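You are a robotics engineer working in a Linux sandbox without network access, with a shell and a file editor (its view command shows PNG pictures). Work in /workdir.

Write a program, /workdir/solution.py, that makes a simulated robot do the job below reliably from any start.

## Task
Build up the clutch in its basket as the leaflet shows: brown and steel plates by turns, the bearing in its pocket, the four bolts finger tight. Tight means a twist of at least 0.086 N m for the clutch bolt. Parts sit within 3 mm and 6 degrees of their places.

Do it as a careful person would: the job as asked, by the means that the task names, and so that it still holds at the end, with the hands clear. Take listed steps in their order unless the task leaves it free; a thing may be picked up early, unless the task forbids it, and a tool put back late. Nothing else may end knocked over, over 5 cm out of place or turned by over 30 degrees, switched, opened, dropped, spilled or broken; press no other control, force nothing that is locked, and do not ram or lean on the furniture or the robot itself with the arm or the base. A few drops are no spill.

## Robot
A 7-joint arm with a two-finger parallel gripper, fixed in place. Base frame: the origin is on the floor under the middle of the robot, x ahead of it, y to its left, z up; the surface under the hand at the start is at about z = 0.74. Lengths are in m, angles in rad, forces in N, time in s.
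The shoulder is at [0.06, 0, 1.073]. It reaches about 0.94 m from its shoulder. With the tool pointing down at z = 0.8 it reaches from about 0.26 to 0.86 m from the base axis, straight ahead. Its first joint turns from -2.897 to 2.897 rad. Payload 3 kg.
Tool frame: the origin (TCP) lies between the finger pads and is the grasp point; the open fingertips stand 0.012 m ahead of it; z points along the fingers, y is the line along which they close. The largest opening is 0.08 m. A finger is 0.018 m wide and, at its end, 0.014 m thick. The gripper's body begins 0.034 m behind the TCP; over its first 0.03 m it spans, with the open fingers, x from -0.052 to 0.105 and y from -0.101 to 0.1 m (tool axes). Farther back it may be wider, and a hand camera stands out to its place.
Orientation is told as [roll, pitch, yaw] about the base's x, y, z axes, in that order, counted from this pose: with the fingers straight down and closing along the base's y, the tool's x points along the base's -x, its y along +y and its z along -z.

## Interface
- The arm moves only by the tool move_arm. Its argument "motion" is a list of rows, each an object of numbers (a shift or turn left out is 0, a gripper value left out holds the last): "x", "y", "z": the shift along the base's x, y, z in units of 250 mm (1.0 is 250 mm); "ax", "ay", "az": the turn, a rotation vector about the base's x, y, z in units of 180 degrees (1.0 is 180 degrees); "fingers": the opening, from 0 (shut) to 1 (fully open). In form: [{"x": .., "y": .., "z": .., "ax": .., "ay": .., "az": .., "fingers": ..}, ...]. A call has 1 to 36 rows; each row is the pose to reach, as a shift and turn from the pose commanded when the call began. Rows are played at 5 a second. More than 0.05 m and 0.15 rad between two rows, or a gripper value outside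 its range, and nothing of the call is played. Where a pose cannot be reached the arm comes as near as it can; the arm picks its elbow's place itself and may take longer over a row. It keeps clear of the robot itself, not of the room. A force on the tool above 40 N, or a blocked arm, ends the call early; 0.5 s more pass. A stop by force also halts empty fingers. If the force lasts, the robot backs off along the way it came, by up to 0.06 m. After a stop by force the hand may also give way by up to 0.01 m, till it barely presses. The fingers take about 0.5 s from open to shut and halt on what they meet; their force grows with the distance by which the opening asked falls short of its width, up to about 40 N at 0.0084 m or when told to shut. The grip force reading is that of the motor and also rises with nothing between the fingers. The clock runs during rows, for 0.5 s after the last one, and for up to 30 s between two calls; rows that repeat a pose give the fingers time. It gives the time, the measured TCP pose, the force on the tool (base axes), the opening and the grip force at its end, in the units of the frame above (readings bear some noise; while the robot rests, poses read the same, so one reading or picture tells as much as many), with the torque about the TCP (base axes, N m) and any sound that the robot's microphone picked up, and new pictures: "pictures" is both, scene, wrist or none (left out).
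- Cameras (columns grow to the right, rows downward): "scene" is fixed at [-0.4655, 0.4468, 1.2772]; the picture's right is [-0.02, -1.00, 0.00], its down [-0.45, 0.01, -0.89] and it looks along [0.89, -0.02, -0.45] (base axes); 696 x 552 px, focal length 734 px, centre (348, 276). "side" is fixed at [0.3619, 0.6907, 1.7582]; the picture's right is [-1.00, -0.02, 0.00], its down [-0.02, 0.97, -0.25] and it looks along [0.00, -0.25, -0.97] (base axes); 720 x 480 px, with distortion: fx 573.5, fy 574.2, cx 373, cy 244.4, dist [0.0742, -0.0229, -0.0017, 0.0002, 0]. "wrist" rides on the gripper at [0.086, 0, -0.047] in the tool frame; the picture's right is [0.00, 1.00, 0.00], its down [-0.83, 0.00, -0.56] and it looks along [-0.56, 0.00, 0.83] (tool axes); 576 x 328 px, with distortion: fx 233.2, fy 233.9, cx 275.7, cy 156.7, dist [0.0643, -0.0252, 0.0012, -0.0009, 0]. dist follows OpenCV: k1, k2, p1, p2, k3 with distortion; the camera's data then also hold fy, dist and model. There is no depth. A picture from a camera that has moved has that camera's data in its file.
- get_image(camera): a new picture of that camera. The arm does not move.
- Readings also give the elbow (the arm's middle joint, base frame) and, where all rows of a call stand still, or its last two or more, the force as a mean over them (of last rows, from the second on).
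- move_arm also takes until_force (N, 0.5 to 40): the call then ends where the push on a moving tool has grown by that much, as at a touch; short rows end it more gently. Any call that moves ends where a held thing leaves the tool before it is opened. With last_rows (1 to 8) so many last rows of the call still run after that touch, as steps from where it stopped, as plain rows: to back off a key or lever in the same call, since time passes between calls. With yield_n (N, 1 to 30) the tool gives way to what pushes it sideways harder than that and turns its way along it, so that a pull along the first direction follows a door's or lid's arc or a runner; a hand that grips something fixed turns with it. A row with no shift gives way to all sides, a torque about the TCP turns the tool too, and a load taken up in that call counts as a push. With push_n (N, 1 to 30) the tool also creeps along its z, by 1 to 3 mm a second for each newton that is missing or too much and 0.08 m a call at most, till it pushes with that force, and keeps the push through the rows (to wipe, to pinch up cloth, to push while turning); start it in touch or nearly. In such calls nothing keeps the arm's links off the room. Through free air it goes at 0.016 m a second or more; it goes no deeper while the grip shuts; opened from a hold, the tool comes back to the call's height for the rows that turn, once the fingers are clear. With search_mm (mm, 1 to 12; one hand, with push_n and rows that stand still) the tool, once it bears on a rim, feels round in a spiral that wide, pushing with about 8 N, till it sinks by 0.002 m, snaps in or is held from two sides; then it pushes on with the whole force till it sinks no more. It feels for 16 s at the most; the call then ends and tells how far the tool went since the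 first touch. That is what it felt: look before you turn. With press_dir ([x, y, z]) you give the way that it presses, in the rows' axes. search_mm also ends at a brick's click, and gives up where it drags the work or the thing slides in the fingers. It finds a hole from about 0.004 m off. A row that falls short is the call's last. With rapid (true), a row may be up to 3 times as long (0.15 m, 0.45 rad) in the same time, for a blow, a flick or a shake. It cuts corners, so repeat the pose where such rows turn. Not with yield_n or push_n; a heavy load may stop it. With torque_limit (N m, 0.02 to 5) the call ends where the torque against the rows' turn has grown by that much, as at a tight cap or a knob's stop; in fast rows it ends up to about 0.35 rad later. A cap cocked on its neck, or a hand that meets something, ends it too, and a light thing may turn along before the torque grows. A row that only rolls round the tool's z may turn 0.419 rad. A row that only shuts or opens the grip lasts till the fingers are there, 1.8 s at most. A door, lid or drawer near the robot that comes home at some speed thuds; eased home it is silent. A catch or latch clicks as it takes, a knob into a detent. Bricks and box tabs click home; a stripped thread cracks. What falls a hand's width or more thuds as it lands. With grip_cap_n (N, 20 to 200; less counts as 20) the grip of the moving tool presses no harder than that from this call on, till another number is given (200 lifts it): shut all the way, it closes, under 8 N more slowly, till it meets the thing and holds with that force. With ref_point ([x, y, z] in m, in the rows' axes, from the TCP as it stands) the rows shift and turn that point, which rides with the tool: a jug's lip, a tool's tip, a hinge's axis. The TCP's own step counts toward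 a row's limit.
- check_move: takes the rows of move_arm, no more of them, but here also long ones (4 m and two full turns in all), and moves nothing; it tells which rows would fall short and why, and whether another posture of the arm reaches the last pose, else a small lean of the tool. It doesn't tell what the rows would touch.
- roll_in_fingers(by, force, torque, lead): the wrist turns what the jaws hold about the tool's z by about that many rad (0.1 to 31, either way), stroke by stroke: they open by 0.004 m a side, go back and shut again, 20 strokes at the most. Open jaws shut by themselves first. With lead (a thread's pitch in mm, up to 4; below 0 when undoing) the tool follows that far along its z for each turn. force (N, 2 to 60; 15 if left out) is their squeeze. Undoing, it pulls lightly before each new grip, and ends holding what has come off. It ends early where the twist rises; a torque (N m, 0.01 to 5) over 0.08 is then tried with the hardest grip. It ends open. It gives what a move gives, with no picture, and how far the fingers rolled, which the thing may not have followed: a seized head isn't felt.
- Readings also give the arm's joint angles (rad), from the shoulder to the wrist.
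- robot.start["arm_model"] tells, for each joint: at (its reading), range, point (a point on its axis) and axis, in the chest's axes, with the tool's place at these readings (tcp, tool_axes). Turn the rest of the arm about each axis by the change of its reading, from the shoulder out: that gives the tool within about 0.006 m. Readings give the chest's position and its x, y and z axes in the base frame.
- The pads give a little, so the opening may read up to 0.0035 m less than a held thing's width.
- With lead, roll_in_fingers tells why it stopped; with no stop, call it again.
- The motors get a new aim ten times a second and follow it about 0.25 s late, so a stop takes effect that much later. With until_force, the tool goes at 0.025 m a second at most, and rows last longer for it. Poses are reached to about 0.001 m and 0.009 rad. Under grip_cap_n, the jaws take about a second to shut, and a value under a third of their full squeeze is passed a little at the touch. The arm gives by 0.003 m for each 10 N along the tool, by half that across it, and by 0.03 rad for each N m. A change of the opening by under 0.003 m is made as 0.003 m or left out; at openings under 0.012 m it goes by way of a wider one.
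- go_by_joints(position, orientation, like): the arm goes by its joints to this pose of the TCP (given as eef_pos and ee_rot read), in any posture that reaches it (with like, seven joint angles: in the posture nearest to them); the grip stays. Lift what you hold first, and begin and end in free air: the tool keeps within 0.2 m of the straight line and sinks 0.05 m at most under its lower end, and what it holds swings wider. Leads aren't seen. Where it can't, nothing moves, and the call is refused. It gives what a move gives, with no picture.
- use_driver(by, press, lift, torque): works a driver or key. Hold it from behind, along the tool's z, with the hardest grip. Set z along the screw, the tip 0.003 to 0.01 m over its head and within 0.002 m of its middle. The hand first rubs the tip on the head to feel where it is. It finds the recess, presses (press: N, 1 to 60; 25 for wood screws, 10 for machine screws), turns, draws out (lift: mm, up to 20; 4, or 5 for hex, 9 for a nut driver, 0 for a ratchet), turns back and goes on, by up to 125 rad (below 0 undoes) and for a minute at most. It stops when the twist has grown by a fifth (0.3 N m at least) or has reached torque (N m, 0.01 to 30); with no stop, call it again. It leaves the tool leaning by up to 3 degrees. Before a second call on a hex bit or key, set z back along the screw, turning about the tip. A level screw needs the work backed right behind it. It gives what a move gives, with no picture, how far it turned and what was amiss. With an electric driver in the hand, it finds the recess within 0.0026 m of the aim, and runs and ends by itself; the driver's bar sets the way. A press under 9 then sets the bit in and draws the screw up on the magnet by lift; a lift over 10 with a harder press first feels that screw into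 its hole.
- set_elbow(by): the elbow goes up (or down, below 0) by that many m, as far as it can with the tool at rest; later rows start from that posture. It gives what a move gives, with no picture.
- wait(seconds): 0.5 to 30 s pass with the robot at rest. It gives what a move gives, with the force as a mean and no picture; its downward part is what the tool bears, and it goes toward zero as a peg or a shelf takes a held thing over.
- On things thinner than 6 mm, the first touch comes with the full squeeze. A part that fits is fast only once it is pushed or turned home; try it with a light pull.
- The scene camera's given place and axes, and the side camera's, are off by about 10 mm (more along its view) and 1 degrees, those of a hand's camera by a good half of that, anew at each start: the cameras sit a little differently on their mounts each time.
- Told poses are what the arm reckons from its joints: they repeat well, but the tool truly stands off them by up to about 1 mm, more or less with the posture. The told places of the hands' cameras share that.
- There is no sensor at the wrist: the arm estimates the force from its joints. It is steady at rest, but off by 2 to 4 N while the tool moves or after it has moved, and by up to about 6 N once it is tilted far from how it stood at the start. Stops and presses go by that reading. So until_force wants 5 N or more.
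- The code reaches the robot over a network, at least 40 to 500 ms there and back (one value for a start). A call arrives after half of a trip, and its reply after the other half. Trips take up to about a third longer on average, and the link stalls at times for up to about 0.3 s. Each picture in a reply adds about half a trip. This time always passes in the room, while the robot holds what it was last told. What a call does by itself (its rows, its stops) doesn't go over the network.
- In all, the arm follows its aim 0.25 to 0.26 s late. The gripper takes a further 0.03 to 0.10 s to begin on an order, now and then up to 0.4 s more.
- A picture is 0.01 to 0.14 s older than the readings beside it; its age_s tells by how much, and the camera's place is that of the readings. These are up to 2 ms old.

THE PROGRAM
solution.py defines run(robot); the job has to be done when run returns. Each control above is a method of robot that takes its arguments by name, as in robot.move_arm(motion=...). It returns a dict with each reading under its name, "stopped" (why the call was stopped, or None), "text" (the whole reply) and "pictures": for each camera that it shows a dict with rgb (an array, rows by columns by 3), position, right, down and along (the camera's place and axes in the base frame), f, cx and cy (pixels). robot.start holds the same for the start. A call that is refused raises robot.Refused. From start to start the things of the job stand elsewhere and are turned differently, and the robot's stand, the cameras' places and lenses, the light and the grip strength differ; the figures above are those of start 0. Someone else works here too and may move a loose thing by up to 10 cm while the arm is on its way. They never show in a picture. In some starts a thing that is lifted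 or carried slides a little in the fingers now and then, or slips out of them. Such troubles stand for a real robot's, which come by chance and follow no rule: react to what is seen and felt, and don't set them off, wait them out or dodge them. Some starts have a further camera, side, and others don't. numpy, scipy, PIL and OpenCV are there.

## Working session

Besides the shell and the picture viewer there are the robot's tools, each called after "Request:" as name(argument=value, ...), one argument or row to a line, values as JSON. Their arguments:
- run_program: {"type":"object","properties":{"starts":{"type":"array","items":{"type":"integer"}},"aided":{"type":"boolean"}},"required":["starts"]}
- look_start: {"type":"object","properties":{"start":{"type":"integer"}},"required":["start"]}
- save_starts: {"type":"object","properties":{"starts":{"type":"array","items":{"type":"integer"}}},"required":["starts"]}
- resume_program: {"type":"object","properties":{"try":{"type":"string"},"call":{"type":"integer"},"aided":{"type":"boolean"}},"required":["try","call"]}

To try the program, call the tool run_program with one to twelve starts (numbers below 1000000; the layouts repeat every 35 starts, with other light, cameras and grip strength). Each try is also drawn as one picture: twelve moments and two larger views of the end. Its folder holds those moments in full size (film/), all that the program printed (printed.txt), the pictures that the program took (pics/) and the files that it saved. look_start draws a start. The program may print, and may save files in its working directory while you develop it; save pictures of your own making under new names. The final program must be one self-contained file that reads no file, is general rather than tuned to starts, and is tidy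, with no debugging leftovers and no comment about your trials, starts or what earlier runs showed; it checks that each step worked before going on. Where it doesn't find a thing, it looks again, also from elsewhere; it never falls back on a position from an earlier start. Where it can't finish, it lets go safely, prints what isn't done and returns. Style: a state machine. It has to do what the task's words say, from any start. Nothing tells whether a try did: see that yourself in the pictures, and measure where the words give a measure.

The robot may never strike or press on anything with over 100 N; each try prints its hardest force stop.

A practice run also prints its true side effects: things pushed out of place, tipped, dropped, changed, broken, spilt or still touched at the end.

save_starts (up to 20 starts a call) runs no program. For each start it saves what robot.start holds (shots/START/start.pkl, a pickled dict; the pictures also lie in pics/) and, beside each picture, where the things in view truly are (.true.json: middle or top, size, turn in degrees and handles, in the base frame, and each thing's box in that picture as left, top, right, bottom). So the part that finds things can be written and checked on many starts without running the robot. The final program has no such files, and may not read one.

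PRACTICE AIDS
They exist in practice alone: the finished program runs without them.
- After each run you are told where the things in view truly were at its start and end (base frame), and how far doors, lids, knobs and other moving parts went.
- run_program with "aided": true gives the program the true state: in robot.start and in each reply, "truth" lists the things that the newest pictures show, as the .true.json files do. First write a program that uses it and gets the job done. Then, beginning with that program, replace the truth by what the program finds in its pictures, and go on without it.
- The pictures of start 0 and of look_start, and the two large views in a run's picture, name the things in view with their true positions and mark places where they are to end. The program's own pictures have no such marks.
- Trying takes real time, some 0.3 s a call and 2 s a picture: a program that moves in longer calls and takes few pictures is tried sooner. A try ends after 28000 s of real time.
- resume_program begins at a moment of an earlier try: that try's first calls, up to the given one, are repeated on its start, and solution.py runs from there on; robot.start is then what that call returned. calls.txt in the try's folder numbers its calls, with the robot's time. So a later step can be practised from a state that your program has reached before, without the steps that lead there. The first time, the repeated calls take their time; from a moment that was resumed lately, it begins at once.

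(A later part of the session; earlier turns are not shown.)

```bash
cd /workdir/dev; ls; wc -l src/*; cat z8.py
```

```text
D.py
R.py
S.py
_all.py
after.pkl
ba0.py
before.pkl
build.py
cases.pkl
col0.py
common.py
ctx.sh
dimfit.py
dims1.py
dims2.py
dims3.py
dl.sh
done.py
drop.py
dropcfg.py
e1.py
e10.py
e2.py
e3.py
e4.py
e5.py
e6.py
e7.py
e8.py
e9.py
ed.py
fk.py
flip.py
keep_028.py
last.sh
lg.sh
lib0.py
log.py
misalign.py
ok.txt
pr.py
press.py
replan.py
resume.py
sheet.py
show.py
src
src_028
src_033
src_037
src_039
st.py
t1.py
t10.py
t11.py
t12.py
t13.py
t14.py
t15.py
t16.py
t2.py
t3.py
t4.py
t5.py
t6.py
t7.py
t8.py
t9.py
top.py
u1.py
u10.py
u11.py
u12.py
u13.py
u14.py
u15.py
u16.py
u17.py
u2.py
u3.py
u4.py
u5.py
u6.py
u7.py
u8.out
u8.py
u9.py
unused.py
x1.py
x10.py
x11.py
x12.py
x13.py
x2.py
x3.py
x4.py
x5.py
x6.py
x7.py
x8.py
x9.py
y1.py
y2.py
y3.py
y4.py
y5.py
y6.py
y7.py
z1.out
z1.py
z2.py
z3.py
z4.py
z5.py
z6.py
z7.py
z8.py
   115 src/a_geometry.py
    99 src/b_shapes.py
    83 src/c_parts.py
   285 src/d_vision.py
    96 src/e_kinds.py
   200 src/f_arm.py
   246 src/g_bench.py
   258 src/h_find.py
   321 src/i_grasp.py
   431 src/j_job.py
  2134 total
from R import *
import time
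for name in ('043_start0', '043_start3', '040_start116'):
    r = Run(name); b = r.bench(0)
    for m in list(re.finditer(r'search_basket t (\d+)\n((?:   .*\n)*)', r.log))[:10]:
        idx = [int(i) for i in re.findall(r'\[view (\d+)\]', m.group(2))]
        if len(idx) < 5: continue
        tr = r.L[idx[0]]['truth'] and [t for k in ('steel', 'friction') for t in r.truth(idx[0], k) if length(t[0][:2]) < 60 and t[0][2] > 44]
        print(name, idx[0], tr)
        for kind in (STEEL, BROWN):
            f = find_stray(b, r[idx], kind)
            if f is not None:
                face_likeness(b, r[idx], kind, f.pose)
                plan_grasp(b, r[idx], kind, f.pose, None, SEATS[1:2] if kind is STEEL else SEATS[:1], [])
```

```bash
cd /workdir/dev; cat src/h_find.py
```

```text
# ----------------------------------------------------------- finding parts

RAIL_TOP, RAIL_INNER, RAIL_OUTER, RACK_FLOOR = 10 * MM, 23 * MM, 29 * MM, 3.5 * MM


def spot(bench, views, kind, around=None):
    """The places at which the views show the colour of a kind, the likeliest first."""
    centre, half = (bench.basket.p, BENCH_HALF) if around is None else (around, kind.radius + 0.04)
    scores = []
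    for height in (7 * MM, 21 * MM) if kind is BOLT else (10 * MM,):
        frame = Pose([*centre[:2], bench.height + height], bench.basket.R)
        plan = Plan(frame, half, half, 1.5 * MM)
        radii = length(plan.grid(kind.radius + 0.012, kind.radius + 0.012))
        beyond = np.maximum(kind.inner - radii, radii - kind.radius)
        face, border = beyond <= 0, (beyond > 2 * MM) & (beyond < 10 * MM)
        total, weight = 0, 1e-3
        for view in views:
            colours, seen = view.colours_at(plan.points)
            seen &= apart(plan.points, bench.basket.p) > 0.058
            seen &= bench.lies_behind(plan.points, view.camera.p)
            likeness, ground = kind.colour(colours), np.maximum(colours.green(), colours.wood())
            trust = plan.means(1, seen, face) ** 4 * unit(view.camera.p - plan.points)[..., 2] ** 6
            contrast = plan.means(likeness, seen, face) - plan.means(likeness, seen, border)
            total += trust * contrast * plan.means(0.3 + 0.7 * ground, seen, border)
            weight += trust
        scores.append(total / weight * bench.holds(plan.points))
    score = np.max(scores, axis=0)
    peaks = score == ndimage.maximum_filter(score, int(1.2 * kind.radius / plan.cell) + 5)
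    peaks &= (score > 0.12) & (apart(plan.points, bench.basket.p) > 0.063)
    return list(plan.points[peaks][np.argsort(-score[peaks])])


def on_its_side(place, towards, rise=0.0):
    """A slender part whose top points `towards` a heading and whose foot rises by an angle."""
    return Pose(place, turn(Z * towards) @ turn(Y * (np.pi / 2 + rise)))


def postures(kind, ground):
    """The poses in which a part may rest around a point of the bench, and their doubt."""
    headings = np.arange(12) * 30 * DEG
    if kind is BOLT:
        on_head, on_tip = ([on_its_side(ground + Z * 7.4 * MM - level(h) * 4.5 * MM, h, rise * DEG)
                            for h in headings] for rise in (11, -14))
        return [(on_head, spread(3, 0.1, 0.3, 15)),
                ([Pose(ground + Z * BOLT_RACK_TOP)], spread(3, 0.5, 1, 1)),
                ([Pose(ground + Z * BOLT_TOP, kind.turned_over.R)], spread(3, 0.7, 1, 1)),
                ([pose.shifted(Z * 1.5 * MM) for pose in on_tip], spread(3, 1.5, 3, 15)),
                ([pose.shifted(Z * 4 * MM) for pose in on_head], spread(3, 3, 10, 15))]
    if kind is SPRING:
        lying = [on_its_side(ground + Z * kind.radius, h) for h in headings[:6]]
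        return [(lying, spread(3, 0.5, 1, 15)),
                ([Pose(ground + Z * kind.foot)], spread(3, 0.3, 0.3, 1))]
    yaws = np.arange(0, 2 * np.pi / kind.symmetry, 15 * DEG) if kind.symmetry else [0]
    flat = [flat_pose(ground + Z * (kind.foot + height), yaw)
            for yaw in yaws for height in (0, RAIL_TOP)]
    tilt = np.arctan(RAIL_TOP / (1.4 * kind.radius))
    tilted = [Pose(ground + Z * (kind.foot + 0.7 * RAIL_TOP), turn(level(h) * tilt) @ turn(Z * yaw))
              for yaw in yaws for h in headings[::2]]
    groups = [(flat, spread(3, 0.7, 0.4, 8)), (tilted, spread(3, 3, 5, 8))]
    if kind is LIFTER:
        groups += [([pose @ kind.turned_over for pose in poses], doubt) for poses, doubt in groups]
    if kind is BEARING:
        middle = ground + Z * kind.radius
        on_edge = [on_its_side(middle + level(h) * 5 * MM, h) for h in headings[:6]]
        groups.append((on_edge, spread(4, 0.7, 1, 15)))
    return groups


def tell_faces(views, fit, covers):
    """The lifter's fit, or that with its faces changed if the pocket's rim speaks for it."""
    def evidence(fit):
        rim = fit_shape(views, POCKET, fit.pose, spread(0.2, 0.2, 0.3, 0.3), (1.5,), covers)
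        print(f"   pocket {rim.quality:.2f} n {rim.count} q {fit.quality:.2f} tilt {fit.pose.tilt / DEG:.0f}")  #DEV
        return (rim.quality - 0.2) * rim.count

    other = fit_shape(views, LIFTER.shape, fit.pose @ LIFTER.turned_over, spread(1, 1, 2, 2),
                      (2, 1.5), covers)
    return max((fit, other), key=evidence)


def measure(bench, views, kind, place):
    """The fit of the part that the views show near a place; None if there is none."""
    places = sorted(spot(bench, views, kind, place), key=lambda p: apart(p, place) > 0.02)
    if not places:
        return None
    options, best = dict(covers=bench.covers, colour=kind.body_colour), None
    for guesses, doubt in postures(kind, np.r_[places[0][:2], bench.height]):
        rough = best_fit(views, kind.shape, guesses, doubt, (7, 4, 2.5), **options)
        fit = fit_shape(views, kind.shape, rough.pose, doubt, (3, 2, 1.5), **options)
        if best is None or fit.quality > best.quality + 0.04:
            best = fit
    if kind is LIFTER and best.quality > kind.quality:
        best = tell_faces(views, best, bench.covers)
    print(f"   measure {kind.name} q {best.quality:.2f} at {bench.basket.inverse()(best.pose.p) * 1e3} tilt {best.pose.tilt / DEG:.1f}")  #DEV
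    behind = best.pose.p + bench.basket.R[:, 0] * min(kind.radius / 2, 7 * MM)
    on_bench = bench.holds(best.pose.p) and bench.holds(behind)
    return best if on_bench and best.quality > kind.quality else None


def sight(bench, kind, count):
    """The poses of up to `count` parts that the overview shows, the easiest first."""
    fits = []
    for place in spot(bench, bench.overview, kind)[:7]:
        showing = [view for view in bench.overview if view.shows(view.project(place[None]))[0]]
        showing.sort(key=lambda view: length(view.camera.p - place))
        fit = measure(bench, showing[:2], kind, place) if showing else None
        if fit is not None and all(apart(fit.pose.p, other.pose.p) > kind.radius for other in fits):
            fits.append(fit)
    best = sorted(fits, key=lambda fit: -fit.quality)[:count]
    return sorted((fit.pose for fit in best), 
                  key=lambda pose: apart(pose.p, SHOULDER) + 0.15 * (pose.tilt > 3 * DEG))


def all_turns(kind):
    """Turns of a part, some 25 degrees apart, that look unlike each other."""
    one_sided = kind in (LIFTER, BOLT)
    yaws = np.arange(0, 360 / kind.symmetry, 22.5) * DEG if kind.symmetry else [0]
    for tilt in np.arange(0, 181 if one_sided else 91, 22.5) * DEG:
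        count = max(round(14 * np.sin(tilt)), 1)
        for k, yaw in itertools.product(range(count), yaws):
            yield turn(level(2 * np.pi * k / count) * tilt) @ turn(Z * yaw)


def stray_guesses(bench, views, kind):
    """Poses on and around the basket in which a part's edges would part its colour from others.

    The views are thrown into one grid of the room, where they agree on true surfaces.
    """
    cell = 1.25 * MM if kind.radius < 20 * MM else 2.3 * MM
    plan = Plan(bench.basket, 0.11, 0.11, cell)
    layers = [plan.points + Z * height for height in np.arange(0, 0.105, cell)]
    free = np.dstack([bench.distance(layer, bench.built) > -kind.radius / 3 for layer in layers])
    likeness = np.zeros(free.shape, np.float32)
    for view, (k, layer) in itertools.product(views, enumerate(layers)):
        colours, seen = view.colours_at(layer)
        likeness[..., k] += kind.colour(colours) * seen
    size = [fft.next_fast_len(count + 8, real=True) for count in free.shape]
    spectrum, found = fft.rfftn(likeness, size), []
    for R in all_turns(kind):
        stencil = np.zeros(size, np.float32)
        for side in (1, -1):
            probes = (kind.shape.points - side * cell * kind.shape.sides) @ R.T
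            np.add.at(stencil, tuple(np.round(-probes / cell).astype(int).T), side)
        score = fft.irfftn(spectrum * fft.rfftn(stencil), size)
        score = score[tuple(map(slice, free.shape))] * free
        i, j, k = np.unravel_index(score.argmax(), score.shape)
        found.append((score.max(), Pose(layers[k][i, j], bench.basket.R @ R)))
    return [pose for _, pose in sorted(found, key=lambda guess: -guess[0])[:40]]


def find_stray(bench, views, kind):
    """The fit of a part that has fallen on or against the basket; None if there is none."""
    def best_fits(guesses):
        fits = [fit_shape(views, kind.shape, guess, spread(4, 4, 10, 10), (7, 5, 3, 2, 1.5),
                          bench.covers if kind.ring else bench.built, kind.body_colour)
                for guess in guesses]
        return sorted(filter(plausible, fits), key=lambda fit: -fit.quality)[:3]

    def plausible(fit):
        sunk = bench.distance(fit.pose(kind.shape.points), bench.built) < -MM
        return fit.count > 0.8 * len(kind.shape.points) and sunk.mean() < (0.6 if kind.ring else 0.3)

    poses = [fit.pose for fit in best_fits(stray_guesses(bench, views, kind))]
    if kind is LIFTER:
        poses += [pose @ kind.turned_over for pose in poses]
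    steps = np.vstack([np.zeros(6), np.eye(6), -np.eye(6)]) * spread(4, 4, 12, 12)
    for fit in best_fits(pose.nudged(step) for pose in poses for step in steps)[:1]:
        print(f"   stray {kind.name} q {fit.quality:.2f} n {fit.count} at {bench.basket.inverse()(fit.pose.p) * 1e3} tilt {fit.pose.tilt / DEG:.1f}")  #DEV
        if fit.quality > 0.95 * kind.quality:
            return tell_faces(views, fit, bench.built) if kind is LIFTER else fit
    return None


def measure_hold(view, kind, hold):
    """The fit of a held part in tool axes; it may have slid or turned between the pads."""
    doubt = np.array([1.5 * MM, 0.7 * MM, 1.5 * MM, 1 * DEG, 2.5 * DEG, 1.5 * DEG])
    slid = [hold.nudged(np.array([x * MM, 0, z * MM, 0, pitch * DEG, 0]))
            for x, z, pitch in itertools.product((-5, 0, 5), (-2, 2, 6), (-10, 0, 10))]
    same, other = (best_fit([view], kind.shape, guesses, doubt, colour=kind.body_colour)
                   for guesses in ([hold], slid))
    print(f"   hold same {same.quality:.2f} n {same.count} other {other.quality:.2f} n {other.count} {other.pose.step_from(hold) * 1e3}")  #DEV
    has_slid = same.quality < 0.95 * kind.quality and other.quality > same.quality + 0.15
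    return other if has_slid else same


def height_over_seat(bench, views, seat):
    """How far above its seat the views show a part; None if they do not show it there."""
    kind, seated = seat.kind, bench.basket @ flat_pose(seat.place)
    guesses = [seated.shifted(Z * z * MM) for z in np.arange(-5, 16)]
    fit = best_fit(views, kind.shape, guesses, spread(0.5, 0.5, 0.3, 0.5), (2, 1.5),
                   bench.covers[3:] if kind.ring else (), Colours.red if kind is SPRING else None)
    print(f"   seated q {fit.quality:.2f} n {fit.count} off {fit.pose.step_from(seated) * 1e3}")  #DEV
    if kind.ring and face_likeness(bench, views, kind, seated) < 0.45:
        return None
    least = kind.quality * (0.75 if kind.ring or kind is PRESSURE else 1)    # the wall shades these
    return fit.pose.p[2] - seated.p[2] if fit.quality > least else None


def face_likeness(bench, views, kind, pose):
    """How far the face of a plate in the basket has the colour of its kind."""
    face, likeness = pose(arc(39.5 * MM, count=48)[:, 0]), []
    for view in views:
        colours, seen = view.colours_at(face)
        for solid in bench.covers[3:]:
            seen &= ~solid.hides(face, view.camera.p)
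        likeness += list((colours.wood() if kind is BROWN else 1 - colours.wood())[seen])
    print(f"   face {np.mean(likeness or [0]):.2f} n {len(likeness)}")  #DEV
    return np.mean(likeness or [0])


def find_caught(bench, views, kind):
    """The fit of a plate that lies on the basket's teeth or posts; None if there is none."""
    guesses = [bench.basket @ flat_pose(Z * height * MM, yaw * DEG)
               for height in (46, 49.5, 53, 68) for yaw in range(0, 45, 9)]
    fit = best_fit(views, kind.shape, guesses, spread(2, 1.5, 2, 6), (4, 2, 1.5), bench.covers[3:])
    print(f"   caught q {fit.quality:.2f} n {fit.count} at {bench.basket.inverse()(fit.pose.p) * 1e3} tilt {fit.pose.tilt / DEG:.1f} yaw {wrap(fit.pose.yaw - bench.basket.yaw, np.pi / 4) / DEG:.0f}")  #DEV
    found = fit.quality > 0.9 * kind.quality and fit.pose.p[2] > bench.height + HUB_TOP + MM
    return fit if found and face_likeness(bench, views, kind, fit.pose) > 0.6 else None


def find_rack(bench, views, part):
    """The pose of the rack under a plate, with x along its rails; None if it lies on none."""
    plan = Plan(flat_pose([*part.p[:2], bench.height + RAIL_TOP]), 0.12, 0.12, 1.5 * MM)
    points, evidence = part.inverse()(plan.points), 0
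    for view in views:
        ray = part.inverse()(view.camera.p) - points
        radii = length(points - ray * points[..., 2:] / ray[..., 2:])    # in the plate's plane
        colours, seen = view.colours_at(plan.points)
        bare = np.maximum(colours.green(), colours.black()) * (1 - colours.wood())
        seen &= np.abs(radii - 0.0395) >= 0.0075
        evidence += (colours.wood() - colours.brown() - 2 * bare) * seen / len(views)
    patch, best = plan.grid(0.06, 0.06), (0.1, None)
    for yaw in np.arange(0, 180, 3) * DEG:
        along, across, _ = np.moveaxis(np.abs(patch @ turn(Z * yaw)), -1, 0)
        inside = ramp(along, 0.046, 0.044) * ramp(across - RAIL_OUTER, MM, -MM)
        score = plan.means(evidence, np.ones_like(evidence), inside)
        score *= (length(plan.local) < 0.075) & (np.abs(plan.local @ level(yaw + np.pi / 2)) < 0.06)
        if score.max() > best[0]:
            place = plan.points.reshape(-1, 3)[score.argmax()]
            best = score.max(), flat_pose(place - Z * RAIL_TOP, yaw)
    if best[1] is not None: print(f"   rack {best[0]:.2f} at {bench.basket.inverse()(best[1].p) * 1e3} yaw {wrap(best[1].yaw - bench.basket.yaw, np.pi) / DEG:.0f}")  #DEV
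    return best[1]


def known_rack(bench, part):
    """The rack into which a small part has fallen; None if it is in none."""
    within = [0.07, RAIL_INNER, 2 * RAIL_TOP]
    racks = (rack for rack in bench.racks if all(np.abs(rack.inverse()(part.p)) < within))
    return next(racks, None)


def rack_solids(rack):
    """The rails and the floor of a rack, if there is one."""
    spans = [(-RAIL_OUTER, -RAIL_INNER, RAIL_TOP), (RAIL_INNER, RAIL_OUTER, RAIL_TOP),
             (-RAIL_OUTER, RAIL_OUTER, RACK_FLOOR)]
    return [block((-1, a, -1), (1, b, top)).placed(rack) for a, b, top in spans if rack]
```

```bash
cd /workdir/dev; cat src/j_job.py
```

```text
# ----------------------------------------------------------------- the job

BENCH_HEIGHT = 0.74
FAR_OFF = 0.78             # from the shoulder; beyond this the hand has to lean
HOVER = 92 * MM            # a part waits with its foot this high over the basket
SCREWING_TIPS = 86 * MM    # fingertips that turn a bolt just clear the bearing
BOLT_FREE = 19 * MM        # an opening that turns freely around a bolt's head
ON_BAND = 59 * MM          # an opening at which both fingertips stand on a plate in the basket
PITCH, THREAD = 1 * MM, 6 * MM
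STROKE = np.pi
STROKE_START = np.mean(TWIST_RANGE) + STROKE / 2
LOW_STROKES = 6            # before these last ones, the bolt's flange stands over the bearing
PRISED = 1 * MM            # by this much a head that stands fast opens the jaws, past its flats
MAX_SETBACKS = 12          # for one part


class Job:
    """The state machine.  Each state is a method that returns the next state, or None."""

    def __init__(self, robot):
        self.arm = Arm(robot)
        self.troubles = Setback, robot.Refused, ValueError     # the last from a fit that fails
        self.bench = self.pilot = None
        self.todo, self.loose = list(SEATS), []    # seats to fill, bolts to tighten
        self.sightings = {}                        # of parts on the bench, by kind
        self.part = self.views = self.rack = self.grasp = self.seat = self.release = None
        self.proud = 0.0                           # how far a bolt has yet to go in
        self.astray = False                        # whether a part may have fallen on the basket
        self.setbacks, self.avoid = 0, []

    def run(self):
        state = self.find_basket
        while state is not None:
            print(f"{state.__name__} t {self.arm.reply['t']:.0f}")  #DEV
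            try:
                state = state()
            except self.troubles as setback:
                print(f"Setback: {setback}")
                if isinstance(setback, ValueError): import traceback; print(traceback.format_exc())  #DEV
                self.setbacks += 1
                state = self.recover if self.setbacks <= MAX_SETBACKS else self.give_up

    @property
    def kind(self):
        return self.todo[0].kind if self.todo else BOLT

    @property
    def seats(self):
        """Where the next part may go."""
        if self.kind is SPRING:
            return sorted((s for s in self.todo if s.kind is SPRING), key=lambda s: -s.place[1])
        return [self.todo[0], BORE] if self.kind is BOLT else self.todo[:1]

    @property
    def holding(self):
        return len(self.pilot.load) > 0 and abs(self.arm.opening - self.grasp.shut) > 2 * MM

    @property
    def held(self):
        return self.arm.pose @ self.grasp.hold

    def height_of(self, pose):
        return pose.p[2] - self.bench.height

    # ---- finding

    def find_basket(self):
        for guess in spot_basket(self.arm, BENCH_HEIGHT):
            basket = measure_basket(self.arm, guess)
            if basket is not None:
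                self.bench = Bench(basket)
                self.pilot = Pilot(self.arm, self.bench)
                return self.survey
        return self.give_up

    def survey(self):
        self.pilot.survey(self.setbacks > 1, [self.part.p] if self.part else [])
        self.sightings = {}
        return self.choose

    def sighted(self, kind):
        """The parts of a kind that lie on the bench, as far as the last survey tells."""
        if kind not in self.sightings:
            self.sightings[kind] = sight(self.bench, kind, sum(s.kind is kind for s in self.todo))
        return self.sightings[kind]

    def choose(self):
        """Takes the easiest part of the kind that is next, and another one after a setback."""
        self.pilot.straighten()
        if not self.todo:
            return self.tighten
        parts = self.sighted(self.kind)
        if not parts:
            self.astray = True
            raise Setback(f"no {self.kind.name} is in sight")
        self.part, self.seat = parts.pop(self.setbacks % len(parts)), None
        return self.examine

    def examine(self):
        """Measures the part from close by."""
        self.views = [self.pilot.look(self.part.p, 0.15, steep=True)]
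        for _ in range(2 if self.kind is BOLT else 1):
            self.views.append(self.pilot.look(self.part.p, others=self.views))
        fit = measure(self.bench, self.views, self.kind, self.part.p)
        if fit is None:
            raise Setback(f"the {self.kind.name} is not where it was")
        self.part = fit.pose
        return self.plan

    def search_basket(self):
        """Looks from all sides whether the part has fallen on or against the basket."""
        self.astray, self.views = False, []
        for _ in range(5):
            self.views.append(self.pilot.look(self.bench.basket(Z * 0.04), 0.18, self.views))
        fit = find_caught(self.bench, self.views, self.kind) if self.kind.ring else None
        if fit is not None:
            self.part, self.seat, self.astray = fit.pose, self.todo[0], True
            return self.work_in
        fit = find_stray(self.bench, self.views, self.kind)
        if fit is None:
            return self.survey
        self.part, self.seat = fit.pose, None
        for seat in self.seats:
            offset = self.bench.basket.inverse()(self.part.p) - seat.place
            if self.kind is BOLT and length(offset) < 9 * MM and self.part.tilt < 25 * DEG:
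                self.seat = seat
                return self.centre_bolt if seat is BORE else self.verify
        return self.plan

    def plan(self):
        kind, poses = self.kind, [self.part]
        if len(self.avoid) > 2 * MAX_SETBACKS:
            return self.give_up
        if kind is BEARING and self.part.tilt > 60 * DEG:      # either face may come on top
            poses.append(self.part @ kind.turned_over)
        if kind.ring:
            self.rack = find_rack(self.bench, self.views, self.part)
            self.bench.racks += [] if self.rack is None else [self.rack]
        else:
            self.rack = known_rack(self.bench, self.part)
        for self.part in poses:
            self.grasp = plan_grasp(self.bench, self.views, kind, self.part, self.rack, self.seats,
                                    self.avoid)
            if self.grasp is not None and (self.grasp.final or self.place_to_put()):
                return self.pick
        if kind.ring and apart(self.part.p, SHOULDER) > FAR_OFF:
            return self.pull_nearer
        raise Setback(f"the {kind.name} cannot be reached")

    def place_to_put(self):
        plates = self.sighted(BROWN) + self.sighted(STEEL) if self.kind.ring else []
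        return plan_put_down(self.bench, self.kind, self.part, self.grasp, plates)

    # ---- handling

    def pick(self):
        arm, kind, grasp = self.arm, self.kind, self.grasp
        tool = self.part @ grasp.hold.inverse()
        self.avoid.append(tool)
        fingers = tool(finger_points(grasp.room))
        lift = next((lift for lift in np.arange(12, 100) * MM
                     if self.bench.clearance(fingers + Z * lift).min() > 4.5 * MM), 0.1)
        self.pilot.approach(tool, lift, grasp.room)
        fit = fit_shape([self.pilot.snap()], kind.shape, self.part, spread(0.7, 0.3, 0.3, 0.7),
                        (4, 2.5, 1.5), self.bench.built, kind.body_colour)
        print(f"   hover q {fit.quality:.2f} n {fit.count} moved {fit.pose.step_from(self.part) * 1e3}")  #DEV
        if fit.quality < 0.25 * kind.quality:
            raise Setback(f"the {kind.name} is not under the hand")
        if fit.quality > 0.6 * kind.quality:
            self.part = fit.pose
        arm.settle_at((self.part @ grasp.hold.inverse()).shifted(Z * lift))
        if self.pilot.lower(lift + grasp.press) > 4.5 * MM:
            raise Setback(f"the fingers do not get at the {kind.name}")
        self.close_on(self.part)
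        return self.carry if grasp.final else self.put_down

    def close_on(self, part):
        """Grips a part, which the fingers centre between them, and lifts it."""
        arm, kind, grasp = self.arm, self.kind, self.grasp
        hold = arm.pose.inverse() @ part
        arm.set_fingers(grasp.shut)
        if abs(arm.opening - grasp.shut) < 2 * MM:
            raise Setback(f"the fingers missed the {kind.name}")
        if grasp.final and abs(arm.opening - grasp.width) > 4 * MM:
            raise Setback(f"the fingers did not get a proper hold of the {kind.name}")
        self.note_hold(Pose([hold.p[0], grasp.hold.p[1], hold.p[2]], hold.R))
        self.astray = True
        outward = (part.p - self.bench.basket.p) * [1, 1, 0]
        under_lifter = length(outward) < 0.045 and self.height_of(part) < POST_TOP
        if kind.radius < 20 * MM and under_lifter:
            arm.move(arm.aim.shifted(unit(outward) * 8 * MM + Z * 3 * MM))
        self.pilot.rise(0.025)
        self.require_hold()

    def note_hold(self, hold):
        self.grasp.hold = hold
        self.pilot.load = hold(np.r_[self.kind.shape.points[::5], [-Z * self.kind.foot]])

    def require_hold(self):
        if not self.holding:
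            raise Setback(f"the {self.kind.name} has slipped out of the fingers")

    def let_go(self):
        arm, grasp = self.arm, self.grasp
        if grasp is not None and arm.asked == grasp.shut:
            arm.set_fingers(grasp.room - 2 * MM if grasp.shut else max(arm.opening + 7 * MM, 0.02))
        self.pilot.load = NO_POINTS
        self.pilot.withdraw()

    def pull_nearer(self):
        """Draws a plate that lies too far off for a firm grasp along the racks, or askew."""
        arm, askew = self.arm, (0, 30, -30)[len(self.avoid) % 3] * DEG
        way = -0.06 * level(self.bench.basket.yaw + askew)
        hook = plan_pull(self.bench, self.views, self.kind, self.part, self.rack, way)
        self.avoid.append(self.part)
        if hook is None:
            raise Setback(f"the {self.kind.name} cannot be reached")
        self.pilot.approach(hook, 0.03, 0)
        self.pilot.lower(0.031)
        arm.move(arm.aim.shifted(way), 4 * MM, until_force=1.5 * TOUCH)
        arm.move(arm.aim.shifted(-unit(way) * 10 * MM + Z * MM))
        self.part = self.part.shifted(arm.pose.p - hook.p)
        self.pilot.withdraw()
        return self.examine

    def put_down(self):
        """Moves the part to where it can be taken anew, in the way that it has to go in."""
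        place, self.seat = self.place_to_put() or self.part, None
        self.pilot.approach(place @ self.grasp.hold.inverse(), 0.03)
        self.require_hold()
        self.pilot.lower(0.028 if self.kind.ring else 0.03)
        if self.kind is LIFTER and 20 * DEG < place.tilt < MOST_TILT:
            self.arm.set_fingers(OPEN)      # lets it tip over freely
        self.let_go()
        self.part = place
        return self.examine

    def setting_in(self):
        """The hand that lets the part go in its seat, and how far above that it waits first."""
        drop = np.round(HOVER + self.kind.foot - self.height_of(self.release), 3)
        return self.release @ self.grasp.hold.inverse(), drop

    def carry(self, seats=None):
        opening = self.arm.opening + (0 if self.kind.ring else 7 * MM)
        for margin in (MM, 0):
            _, self.seat, self.release = plan_release(self.bench, seats or self.seats,
                                                      self.grasp.hold, opening, margin)
            if self.seat is not None:
                break
        if self.seat is None:
            raise Setback(f"the {self.kind.name} cannot be set in as it is held")
        print(f"   release at {self.bench.basket.inverse()(self.release.p) * 1e3}, twist {twist_of(self.release @ self.grasp.hold.inverse()) / DEG:.0f} lean {angle_between((self.release @ self.grasp.hold.inverse()).axis, -Z) / DEG:.0f} w {self.arm.opening * 1e3:.1f}")  #DEV
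        self.pilot.approach(*self.setting_in())
        return self.check_hold

    def carry_to_bore(self):
        return self.carry([BORE])

    def check_hold(self):
        """Measures how the part sits in the fingers, in case it has slid."""
        self.require_hold()
        kind, before = self.kind, self.grasp.hold
        if kind is BOLT:          # too dark against the fingers: its way in has to tell
            return self.set_in
        fit = measure_hold(self.arm.view(in_hand=True), kind, before)
        slide = length(fit.pose(-Z * kind.foot) - before(-Z * kind.foot))
        print(f"   in hand q {fit.quality:.2f} n {fit.count} moved {fit.pose.step_from(before) * 1e3} slide {slide * 1e3:.1f}")  #DEV
        if fit.quality < 0.6 * kind.quality:
            raise Setback(f"the {kind.name} sits askew in the fingers")
        if kind.radius > 20 * MM or slide > 1.3 * MM:
            self.note_hold(fit.pose)
            if slide > 3 * MM or angle_between(before.axis, fit.pose.axis) > 5 * DEG:
                self.setbacks += 1
                print(f"The {kind.name} has slid in the fingers.")
                return self.carry if self.setbacks <= MAX_SETBACKS else self.give_up
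        return self.set_in

    def set_in(self):
        """Lowers the part till the basket guides it, feeling for the way if it catches."""
        arm = self.arm
        hand, drop = self.setting_in()
        arm.settle_at(hand.shifted(Z * drop))
        print(f"   off by {arm.pose.step_from(hand.shifted(Z * drop)) * 1e3}")  #DEV
        self.pilot.lower(drop)
        print(f"   part at {self.bench.basket.inverse()(self.held.p) * 1e3}")  #DEV
        if self.holding and self.height_of(self.held) > self.seat.guided:
            arm.feel_for_hole()
            print(f"   searched, part at {self.bench.basket.inverse()(self.held.p) * 1e3}")  #DEV
        if self.holding and self.height_of(self.held) > self.seat.guided:
            raise Setback(f"the {self.kind.name} does not go in")
        self.let_go()
        if self.seat is BORE:
            return self.centre_bolt
        self.proud = THREAD
        return self.run_down if self.kind is BOLT else self.verify

    def work_in(self):
        """Presses on a plate that has caught, and turns it till it drops between the teeth."""
        arm, sweep = self.arm, 48 * DEG
        yaw = self.bench.basket.yaw + 90 * DEG * (self.setbacks % 2) + sweep / 2
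        hand = Pose(self.bench.basket(Z * (self.height_of(self.part) + FINGERTIP)), hand_turn(yaw))
        self.pilot.approach(hand, 0.04, ON_BAND)
        arm.settle_at(hand.shifted(Z * 0.04))
        if self.pilot.lower(0.037) > 2 * MM:
            raise Setback(f"the fingers do not get at the {self.kind.name}")
        self.pilot.lower(0.008, MM)
        pressing = arm.aim.shifted(-Z * MM)
        arm.play([pressing.spun(angle) for angle in np.linspace(0, sweep, 18)])
        self.pilot.withdraw()
        return self.verify

    def verify(self):
        """Looks whether the part sits in its place, from another side if it does not seem so."""
        kind, seated, views = self.kind, self.bench.basket @ flat_pose(self.seat.place), []
        for _ in range(3):
            views.append(self.pilot.look(seated.p, 0.13, others=views))
            self.proud = height_over_seat(self.bench, views, self.seat)
            if self.proud is not None and abs(self.proud) < (1.6 if kind.ring else 2.5) * MM:
                if kind is BOLT:
                    self.loose.append(self.seat)
                self.todo.remove(self.seat)
                self.bench.built += self.bench.placed(self.seat.filled)
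                self.seat, self.setbacks, self.avoid, self.astray = None, 0, [], False
                return self.choose
        if kind is BOLT and self.proud is not None and self.setbacks < MAX_SETBACKS:
            self.setbacks += 2
            return self.run_down
        self.seat = None
        raise Setback(f"the {kind.name} does not sit in its place")

    # ---- bolts

    def reach_bolt(self, place, tips, twist, opening):
        """Brings the open fingers down around a bolt's head, with their tips to a height."""
        point = self.bench.basket([*place[:2], tips + FINGERTIP])
        hand = Pose(point, hand_turn(bearing_of(point) + twist))
        self.pilot.approach(hand, 0.014, opening)
        self.arm.settle_at(hand.shifted(Z * 0.014))
        if self.pilot.lower(0.014) > 2.5 * MM:
            raise Setback("the fingers do not get around the bolt")
        self.arm.settle_at(hand)

    def centre_bolt(self):
        """Centres the bolt that stands in the bearing by two crossed grips, and lifts it."""
        arm = self.arm
        self.reach_bolt(BORE.place, BEARING_TOP + BOLT.tips, -45 * DEG, BOLT.room)
        arm.set_fingers(0)
        centre = [*arm.pose.p[:2], self.bench.height + BEARING_TOP]
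        arm.roll(-90 * DEG, BOLT.room)
        self.part = flat_pose(centre, arm.pose.yaw)
        self.grasp = Grasp(Pose(), BOLT.room, BOLT.width, 0, True)
        self.close_on(self.part)
        return self.carry

    def run_down(self):
        """Screws the bolt in, stroke by stroke, to just short of its seat."""
        arm = self.arm
        strokes = round(self.proud / PITCH * 2 * np.pi / STROKE) - 1
        rise = 2 * MM * (strokes > LOW_STROKES)
        self.reach_bolt(self.seat.place, SCREWING_TIPS + rise, STROKE_START, BOLT_FREE)
        for left in range(strokes, 0, -1):
            if rise and left == LOW_STROKES:
                arm.move(arm.aim.shifted(-Z * rise))
            stopped = arm.roll(STROKE, 0)
            print(f"   stroke w {arm.opening * 1e3:.1f} F {arm.reply['ft_force']} off {self.bench.basket.inverse()(arm.pose.p) * 1e3} q {arm.reply['joint angles']}")  #DEV
            if stopped or arm.opening < BOLT.width / 2 or arm.roll(-STROKE, BOLT_FREE):
                break
        self.let_go()
        return self.verify

    def tighten(self):
        """Turns the next bolt on till it stands fast and its head prises the hardest grip open."""
        if not self.loose:
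            return self.finish
        arm, step = self.arm, 10 * DEG
        tips = SCREWING_TIPS - 0.5 * MM * min(self.setbacks, 2)
        self.reach_bolt(self.loose[0].place, tips, STROKE_START, BOLT_FREE)
        for _ in range(4):
            arm.set_fingers(0)
            least = arm.opening
            for _ in range(round(STROKE / step)):
                if arm.move(arm.aim.spun(step)) or arm.opening < BOLT.width / 2:
                    raise Setback("the fingers lost the bolt's head")
                print(f"   tighten w {arm.opening * 1e3:.1f} torque {arm.reply['ft_torque'][2]}")  #DEV
                least = min(least, arm.opening)
                if arm.opening > least + PRISED:
                    self.let_go()
                    self.loose.pop(0)
                    self.setbacks = 0
                    return self.tighten
            arm.roll(-STROKE, BOLT_FREE)
        raise Setback("the bolt does not get tight")

    # ---- ends

    def recover(self):
        """Frees the hand after a setback, and goes on from what it then finds."""
        if self.pilot is None:
            return self.find_basket
        self.arm.call("wait", seconds=1)
        if self.holding:
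            self.pilot.withdraw()
            upright_bolt = self.kind is BOLT and self.part.tilt < 45 * DEG
            return self.carry_to_bore if upright_bolt and self.seat is not BORE else self.put_down
        self.let_go()
        self.pilot.straighten()
        if not self.todo:
            return self.tighten
        if self.seat not in (None, BORE):
            return self.verify
        return self.search_basket if self.astray else self.survey

    def finish(self):
        with contextlib.suppress(*self.troubles):
            self.pilot.rise(0.1)
        print("The clutch is built up and its bolts are tight.")

    def give_up(self):
        if self.pilot is not None:
            with contextlib.suppress(*self.troubles):
                if self.holding:
                    self.pilot.lower(self.height_of(self.held))
                self.let_go()
        missing = [f"{seat.kind.name} not fitted" for seat in self.todo]
        print("Not done:", "; ".join(missing + ["bolt not tightened"] * len(self.loose)))


def run(robot):
    Job(robot).run()
```

```bash
cd /workdir/dev; cat log.py misalign.py build.py lg.sh; cat src/e_kinds.py
```

```text
import pickle, time, traceback
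LOG = []; T0 = time.time()
_out = open('log.txt', 'w')
say = print
def print(*a):
    say(*a, file=_out); _out.flush()
    if str(a[0]).startswith(('Setback', 'Not done', 'The ')): say(str(a[0]).split('; the comm')[0][:150], '(t %.0f)' % JOB.arm.reply['t'])
_view, _play = Arm.view, Arm.play
def _logged_view(self, in_hand=False):
    r = self.robot.get_image(camera="wrist")
    picture = r["pictures"]["wrist"]
    jpg = cv2.imencode('.jpg', picture['rgb'], [cv2.IMWRITE_JPEG_QUALITY, 95, cv2.IMWRITE_JPEG_SAMPLING_FACTOR, cv2.IMWRITE_JPEG_SAMPLING_FACTOR_444])[1]
    LOG.append(dict(picture, rgb=None, jpg=jpg, p=self.pose.p, R=self.pose.R, w=self.opening, truth=r.get('truth'), q=self.reply['joint angles'], t=self.reply['t'], mount=(self.mount.p, self.mount.R),
                    hold=in_hand and (JOB.kind.name, JOB.grasp.hold.p, JOB.grasp.hold.R)))
    print('   [view %d]' % (len(LOG) - 1))
    return View(picture, Pose() if in_hand else self.pose, self.opening, self.mount)
def _logged_play(self, poses, opening=None, **options):
    stop = _play(self, poses, opening, **options)
    r = self.reply
    print('   [t %.1f real %.0f n%d p %s err %s F %s w %.1f g %.0f %s %s]' % (r['t'], time.time() - T0, len(poses), np.round(self.pose.p * 1e3, 1), np.round(self.pose.step_from(poses[-1]) * 1e3, 1), r['ft_force'] + r['ft_torque'][2:], self.opening * 1e3, r['grasp_force'], stop or '', {k: v for k, v in r.items() if k not in KEYS and k != 'mean force'} or ''))
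    return stop
KEYS = {'stopped', 'text', 't', 'eef_pos', 'ee_rot', 'ft_force', 'ft_torque', 'gripper_width', 'grasp_force', 'joint angles', 'elbow', 'chest position', 'chest axes', 'pictures', 'truth', "joints allow a turn about the tool's z of", 'arm_model', 'stops so far'}
Arm.view, Arm.play = _logged_view, _logged_play
MIDDLE = {'brown plate': -1.5, 'steel plate': -1, 'pressure plate': 4, 'spring': 0, 'lifter plate': -3, 'bearing': -5, 'bolt': -0.9}
def _truth_of(job):
    truth = LOG[-1]['truth']
    if not truth: return
    truth = truth if isinstance(truth, list) else sum((list(v) for v in truth.values()), [])
    mid = job.held(Z * MIDDLE[job.kind.name] * MM)
    near = min(truth, key=lambda x: length(np.array(x['centre']) - mid) + (job.kind.name.split()[0].replace('brown', 'friction') not in x['name']))
    d = np.array(near['centre']) - mid
    if length(d) < 0.02: print('   truly', job.kind.name, 'off', job.arm.pose.R.T @ d * 1e3, 'tilt', near.get('tilt', 0), 'thought %.0f' % (job.held.tilt / DEG))
_check_hold = Job.check_hold
def check_hold(self):
    self.arm.view(in_hand=True); _truth_of(self)
    return _check_hold(self)
Job.check_hold = check_hold
np.set_printoptions(suppress=True, linewidth=200, precision=2)
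def dump(extra=None):
    pickle.dump(dict(views=LOG, extra=extra), open('log.pkl', 'wb'))
def run(robot):
    global JOB
    JOB = job = Job(robot)
    t0 = time.time()
    try:
        job.run()
    except Exception:
        print(traceback.format_exc()); say(traceback.format_exc()[-600:])
    finally:
        print('real time %.0f' % (time.time() - t0))
        dump(job.bench and (job.bench.basket.p, job.bench.basket.yaw, job.arm.mount.p, job.arm.mount.R))
import random
_rng = random.Random(5)
_set_in = Job.set_in
_spoilt = set()
def set_in(self):
    if self.kind.ring and id(self.seat) not in _spoilt:
        _spoilt.add(id(self.seat))
        a = _rng.uniform(8, 37) * DEG; d = level(_rng.uniform(0, 6.3) + self.bench.basket.yaw * 9) * _rng.choice([0, 1, 3]) * MM
        self.arm.move(self.arm.aim.spun(a).shifted(d), rest=2)
        print('MISALIGN %s by %.0f deg %.0f mm' % (self.kind.name, a / DEG, length(d) * 1e3))
        self.let_go()
        return self.verify
    return _set_in(self)
Job.set_in = set_in
_choose = Job.choose
def choose(self):
    if len(SEATS) - len(self.todo) >= 7: return self.finish
    return _choose(self)
Job.choose = choose
import glob,sys
def source(extra=()):
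    return ''.join(open(f).read() for f in sorted(glob.glob('/workdir/dev/src/*.py')))+''.join('\n\n'+open(f).read() for f in extra)
def final():
    return ''.join(l.rstrip()+'\n' for l in source().splitlines() if not l.rstrip().endswith('#DEV'))
if __name__=='__main__':
    text = final() if sys.argv[1:]==['final'] else source(sys.argv[1:])
    compile(text,'solution.py','exec')
    open('/workdir/solution.py','w').write(text)
#!/bin/bash
# lg.sh RUN : condensed log
r=$(ls -d /workdir/runs/$1* | awk '{print length, $0}' | sort -n | head -1 | cut -d' ' -f2)
grep -v -E '^   \[(t|view) ' $r/log.txt | grep -v -E '^(choose|examine|carry|check_hold|set_in|verify) t' | sed 's/  */ /g'


# ---------------------------------------------------------- kinds of parts

@dataclass(eq=False)
class Kind:
    """How a kind of part looks and how it is held.  Heights count from its shape's origin."""
    name: str
    shape: Shape
    colour: object     # of the ring that it shows from above
    symmetry: int      # how many of its turns are alike; 0 if it is round
    quality: float     # the least with which a fit counts as this part
    inner: float       # radii of that ring
    radius: float
    foot: float        # how far down it reaches
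    tips: float        # the height of the fingertips that hold it
    width: float       # the opening at which they meet it
    room: float        # the opening with which they pass it

    @property
    def ring(self):
        """Whether it is held from inside."""
        return self.room < self.width

    @property
    def slender(self):
        """Whether it can lie on its side."""
        return self.radius < 10 * MM

    @property
    def turned_over(self):
        """Where a flat part is, in its own axes, once it has changed its faces' places."""
        return Pose(-Z * self.foot, turn(X * np.pi))

    @property
    def body_colour(self):
        """The colour that tells its outline from other edges, if it has such a one."""
        return {Colours.red: Colours.red, Colours.black: Colours.dark}.get(self.colour)


def kind_of_part(*traits, **sizes):
    return Kind(*traits, **{name: size * MM for name, size in sizes.items()})


BROWN = kind_of_part("brown plate", brown_plate_shape(), Colours.brown, 8, 0.5,
                     inner=33.4, radius=45.8, foot=3, tips=-5.5, width=41.1, room=31)
STEEL = kind_of_part("steel plate", steel_plate_shape(), Colours.grey, 8, 0.56,
                     inner=33, radius=45, foot=2, tips=-5.5, width=34.6, room=26)
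PRESSURE = kind_of_part("pressure plate", pressure_plate_shape(), Colours.grey, 4, 0.56,
                        inner=0, radius=45, foot=5, tips=6, width=23, room=34)
SPRING = kind_of_part("spring", spring_shape(), Colours.red, 0, 0.4,
                      inner=0, radius=8.3, foot=12, tips=3, width=15.8, room=25)
LIFTER = kind_of_part("lifter plate", lifter_shape(), Colours.gold, 4, 0.6,
                      inner=0, radius=33, foot=6, tips=-5, width=42.9, room=54)
BEARING = kind_of_part("bearing", bearing_shape(), Colours.grey, 0, 0.55,
                       inner=0, radius=13, foot=10, tips=-4.5, width=24.7, room=34)
BOLT = kind_of_part("bolt", bolt_shape(), Colours.black, 0, 0.32,
                    inner=0, radius=7, foot=12.3, tips=6.5, width=11.5, room=22)


@dataclass(eq=False)
class Seat:
    """Where a part goes, in the basket's axes."""
    kind: Kind
    place: np.ndarray    # of its origin
    guided: float        # from this height down it is guided and may be let go
    floor: float         # the fingers have to stay above this

    @property
    def obstacles(self):
        return [*BASKET_FOOT, prism(0.052, -1, min(self.floor, WALL_TOP)),
                prism(0.035, -1, self.floor), *BASKET_POSTS]

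    @property
    def filled(self):
        """The room that its part takes up above the basket's wall, with all that is under it."""
        top = self.place[2] + self.kind.shape.points[:, 2].max()
        if self.kind is LIFTER:
            return [prism(17.6 * MM, -1, top), *(prism(9.6 * MM, -1, top, post) for post in POSTS)]
        radius = 12 * MM if self.kind is PRESSURE else self.kind.radius
        return [prism(radius, -1, top, self.place)] if top > WALL_TOP else []


def seat_for(kind, height, guided, floor, post=ORIGIN):
    return Seat(kind, post + Z * height * MM, guided * MM, floor * MM)


SEATS = [    # in the leaflet's order
    *(seat_for(STEEL if k % 2 else BROWN, 29.6 + 2.5 * k - 0.5 * (k % 2), 52, 43)
      for k in range(7)),
    seat_for(PRESSURE, 49.4, 77, 50),
    *(seat_for(SPRING, 61.3, 83, 62.3, post) for post in POSTS),
    seat_for(LIFTER, 79, 81.5, 62.3),
    seat_for(BEARING, 85, 87, 78.5),
    *(seat_for(BOLT, 78.4, 87, 84.5, post) for post in POSTS[[0, 2, 1, 3]])]
BORE = seat_for(BOLT, 85, 94.5, 89)      # the bearing's bore, in which a bolt is stood upright
```

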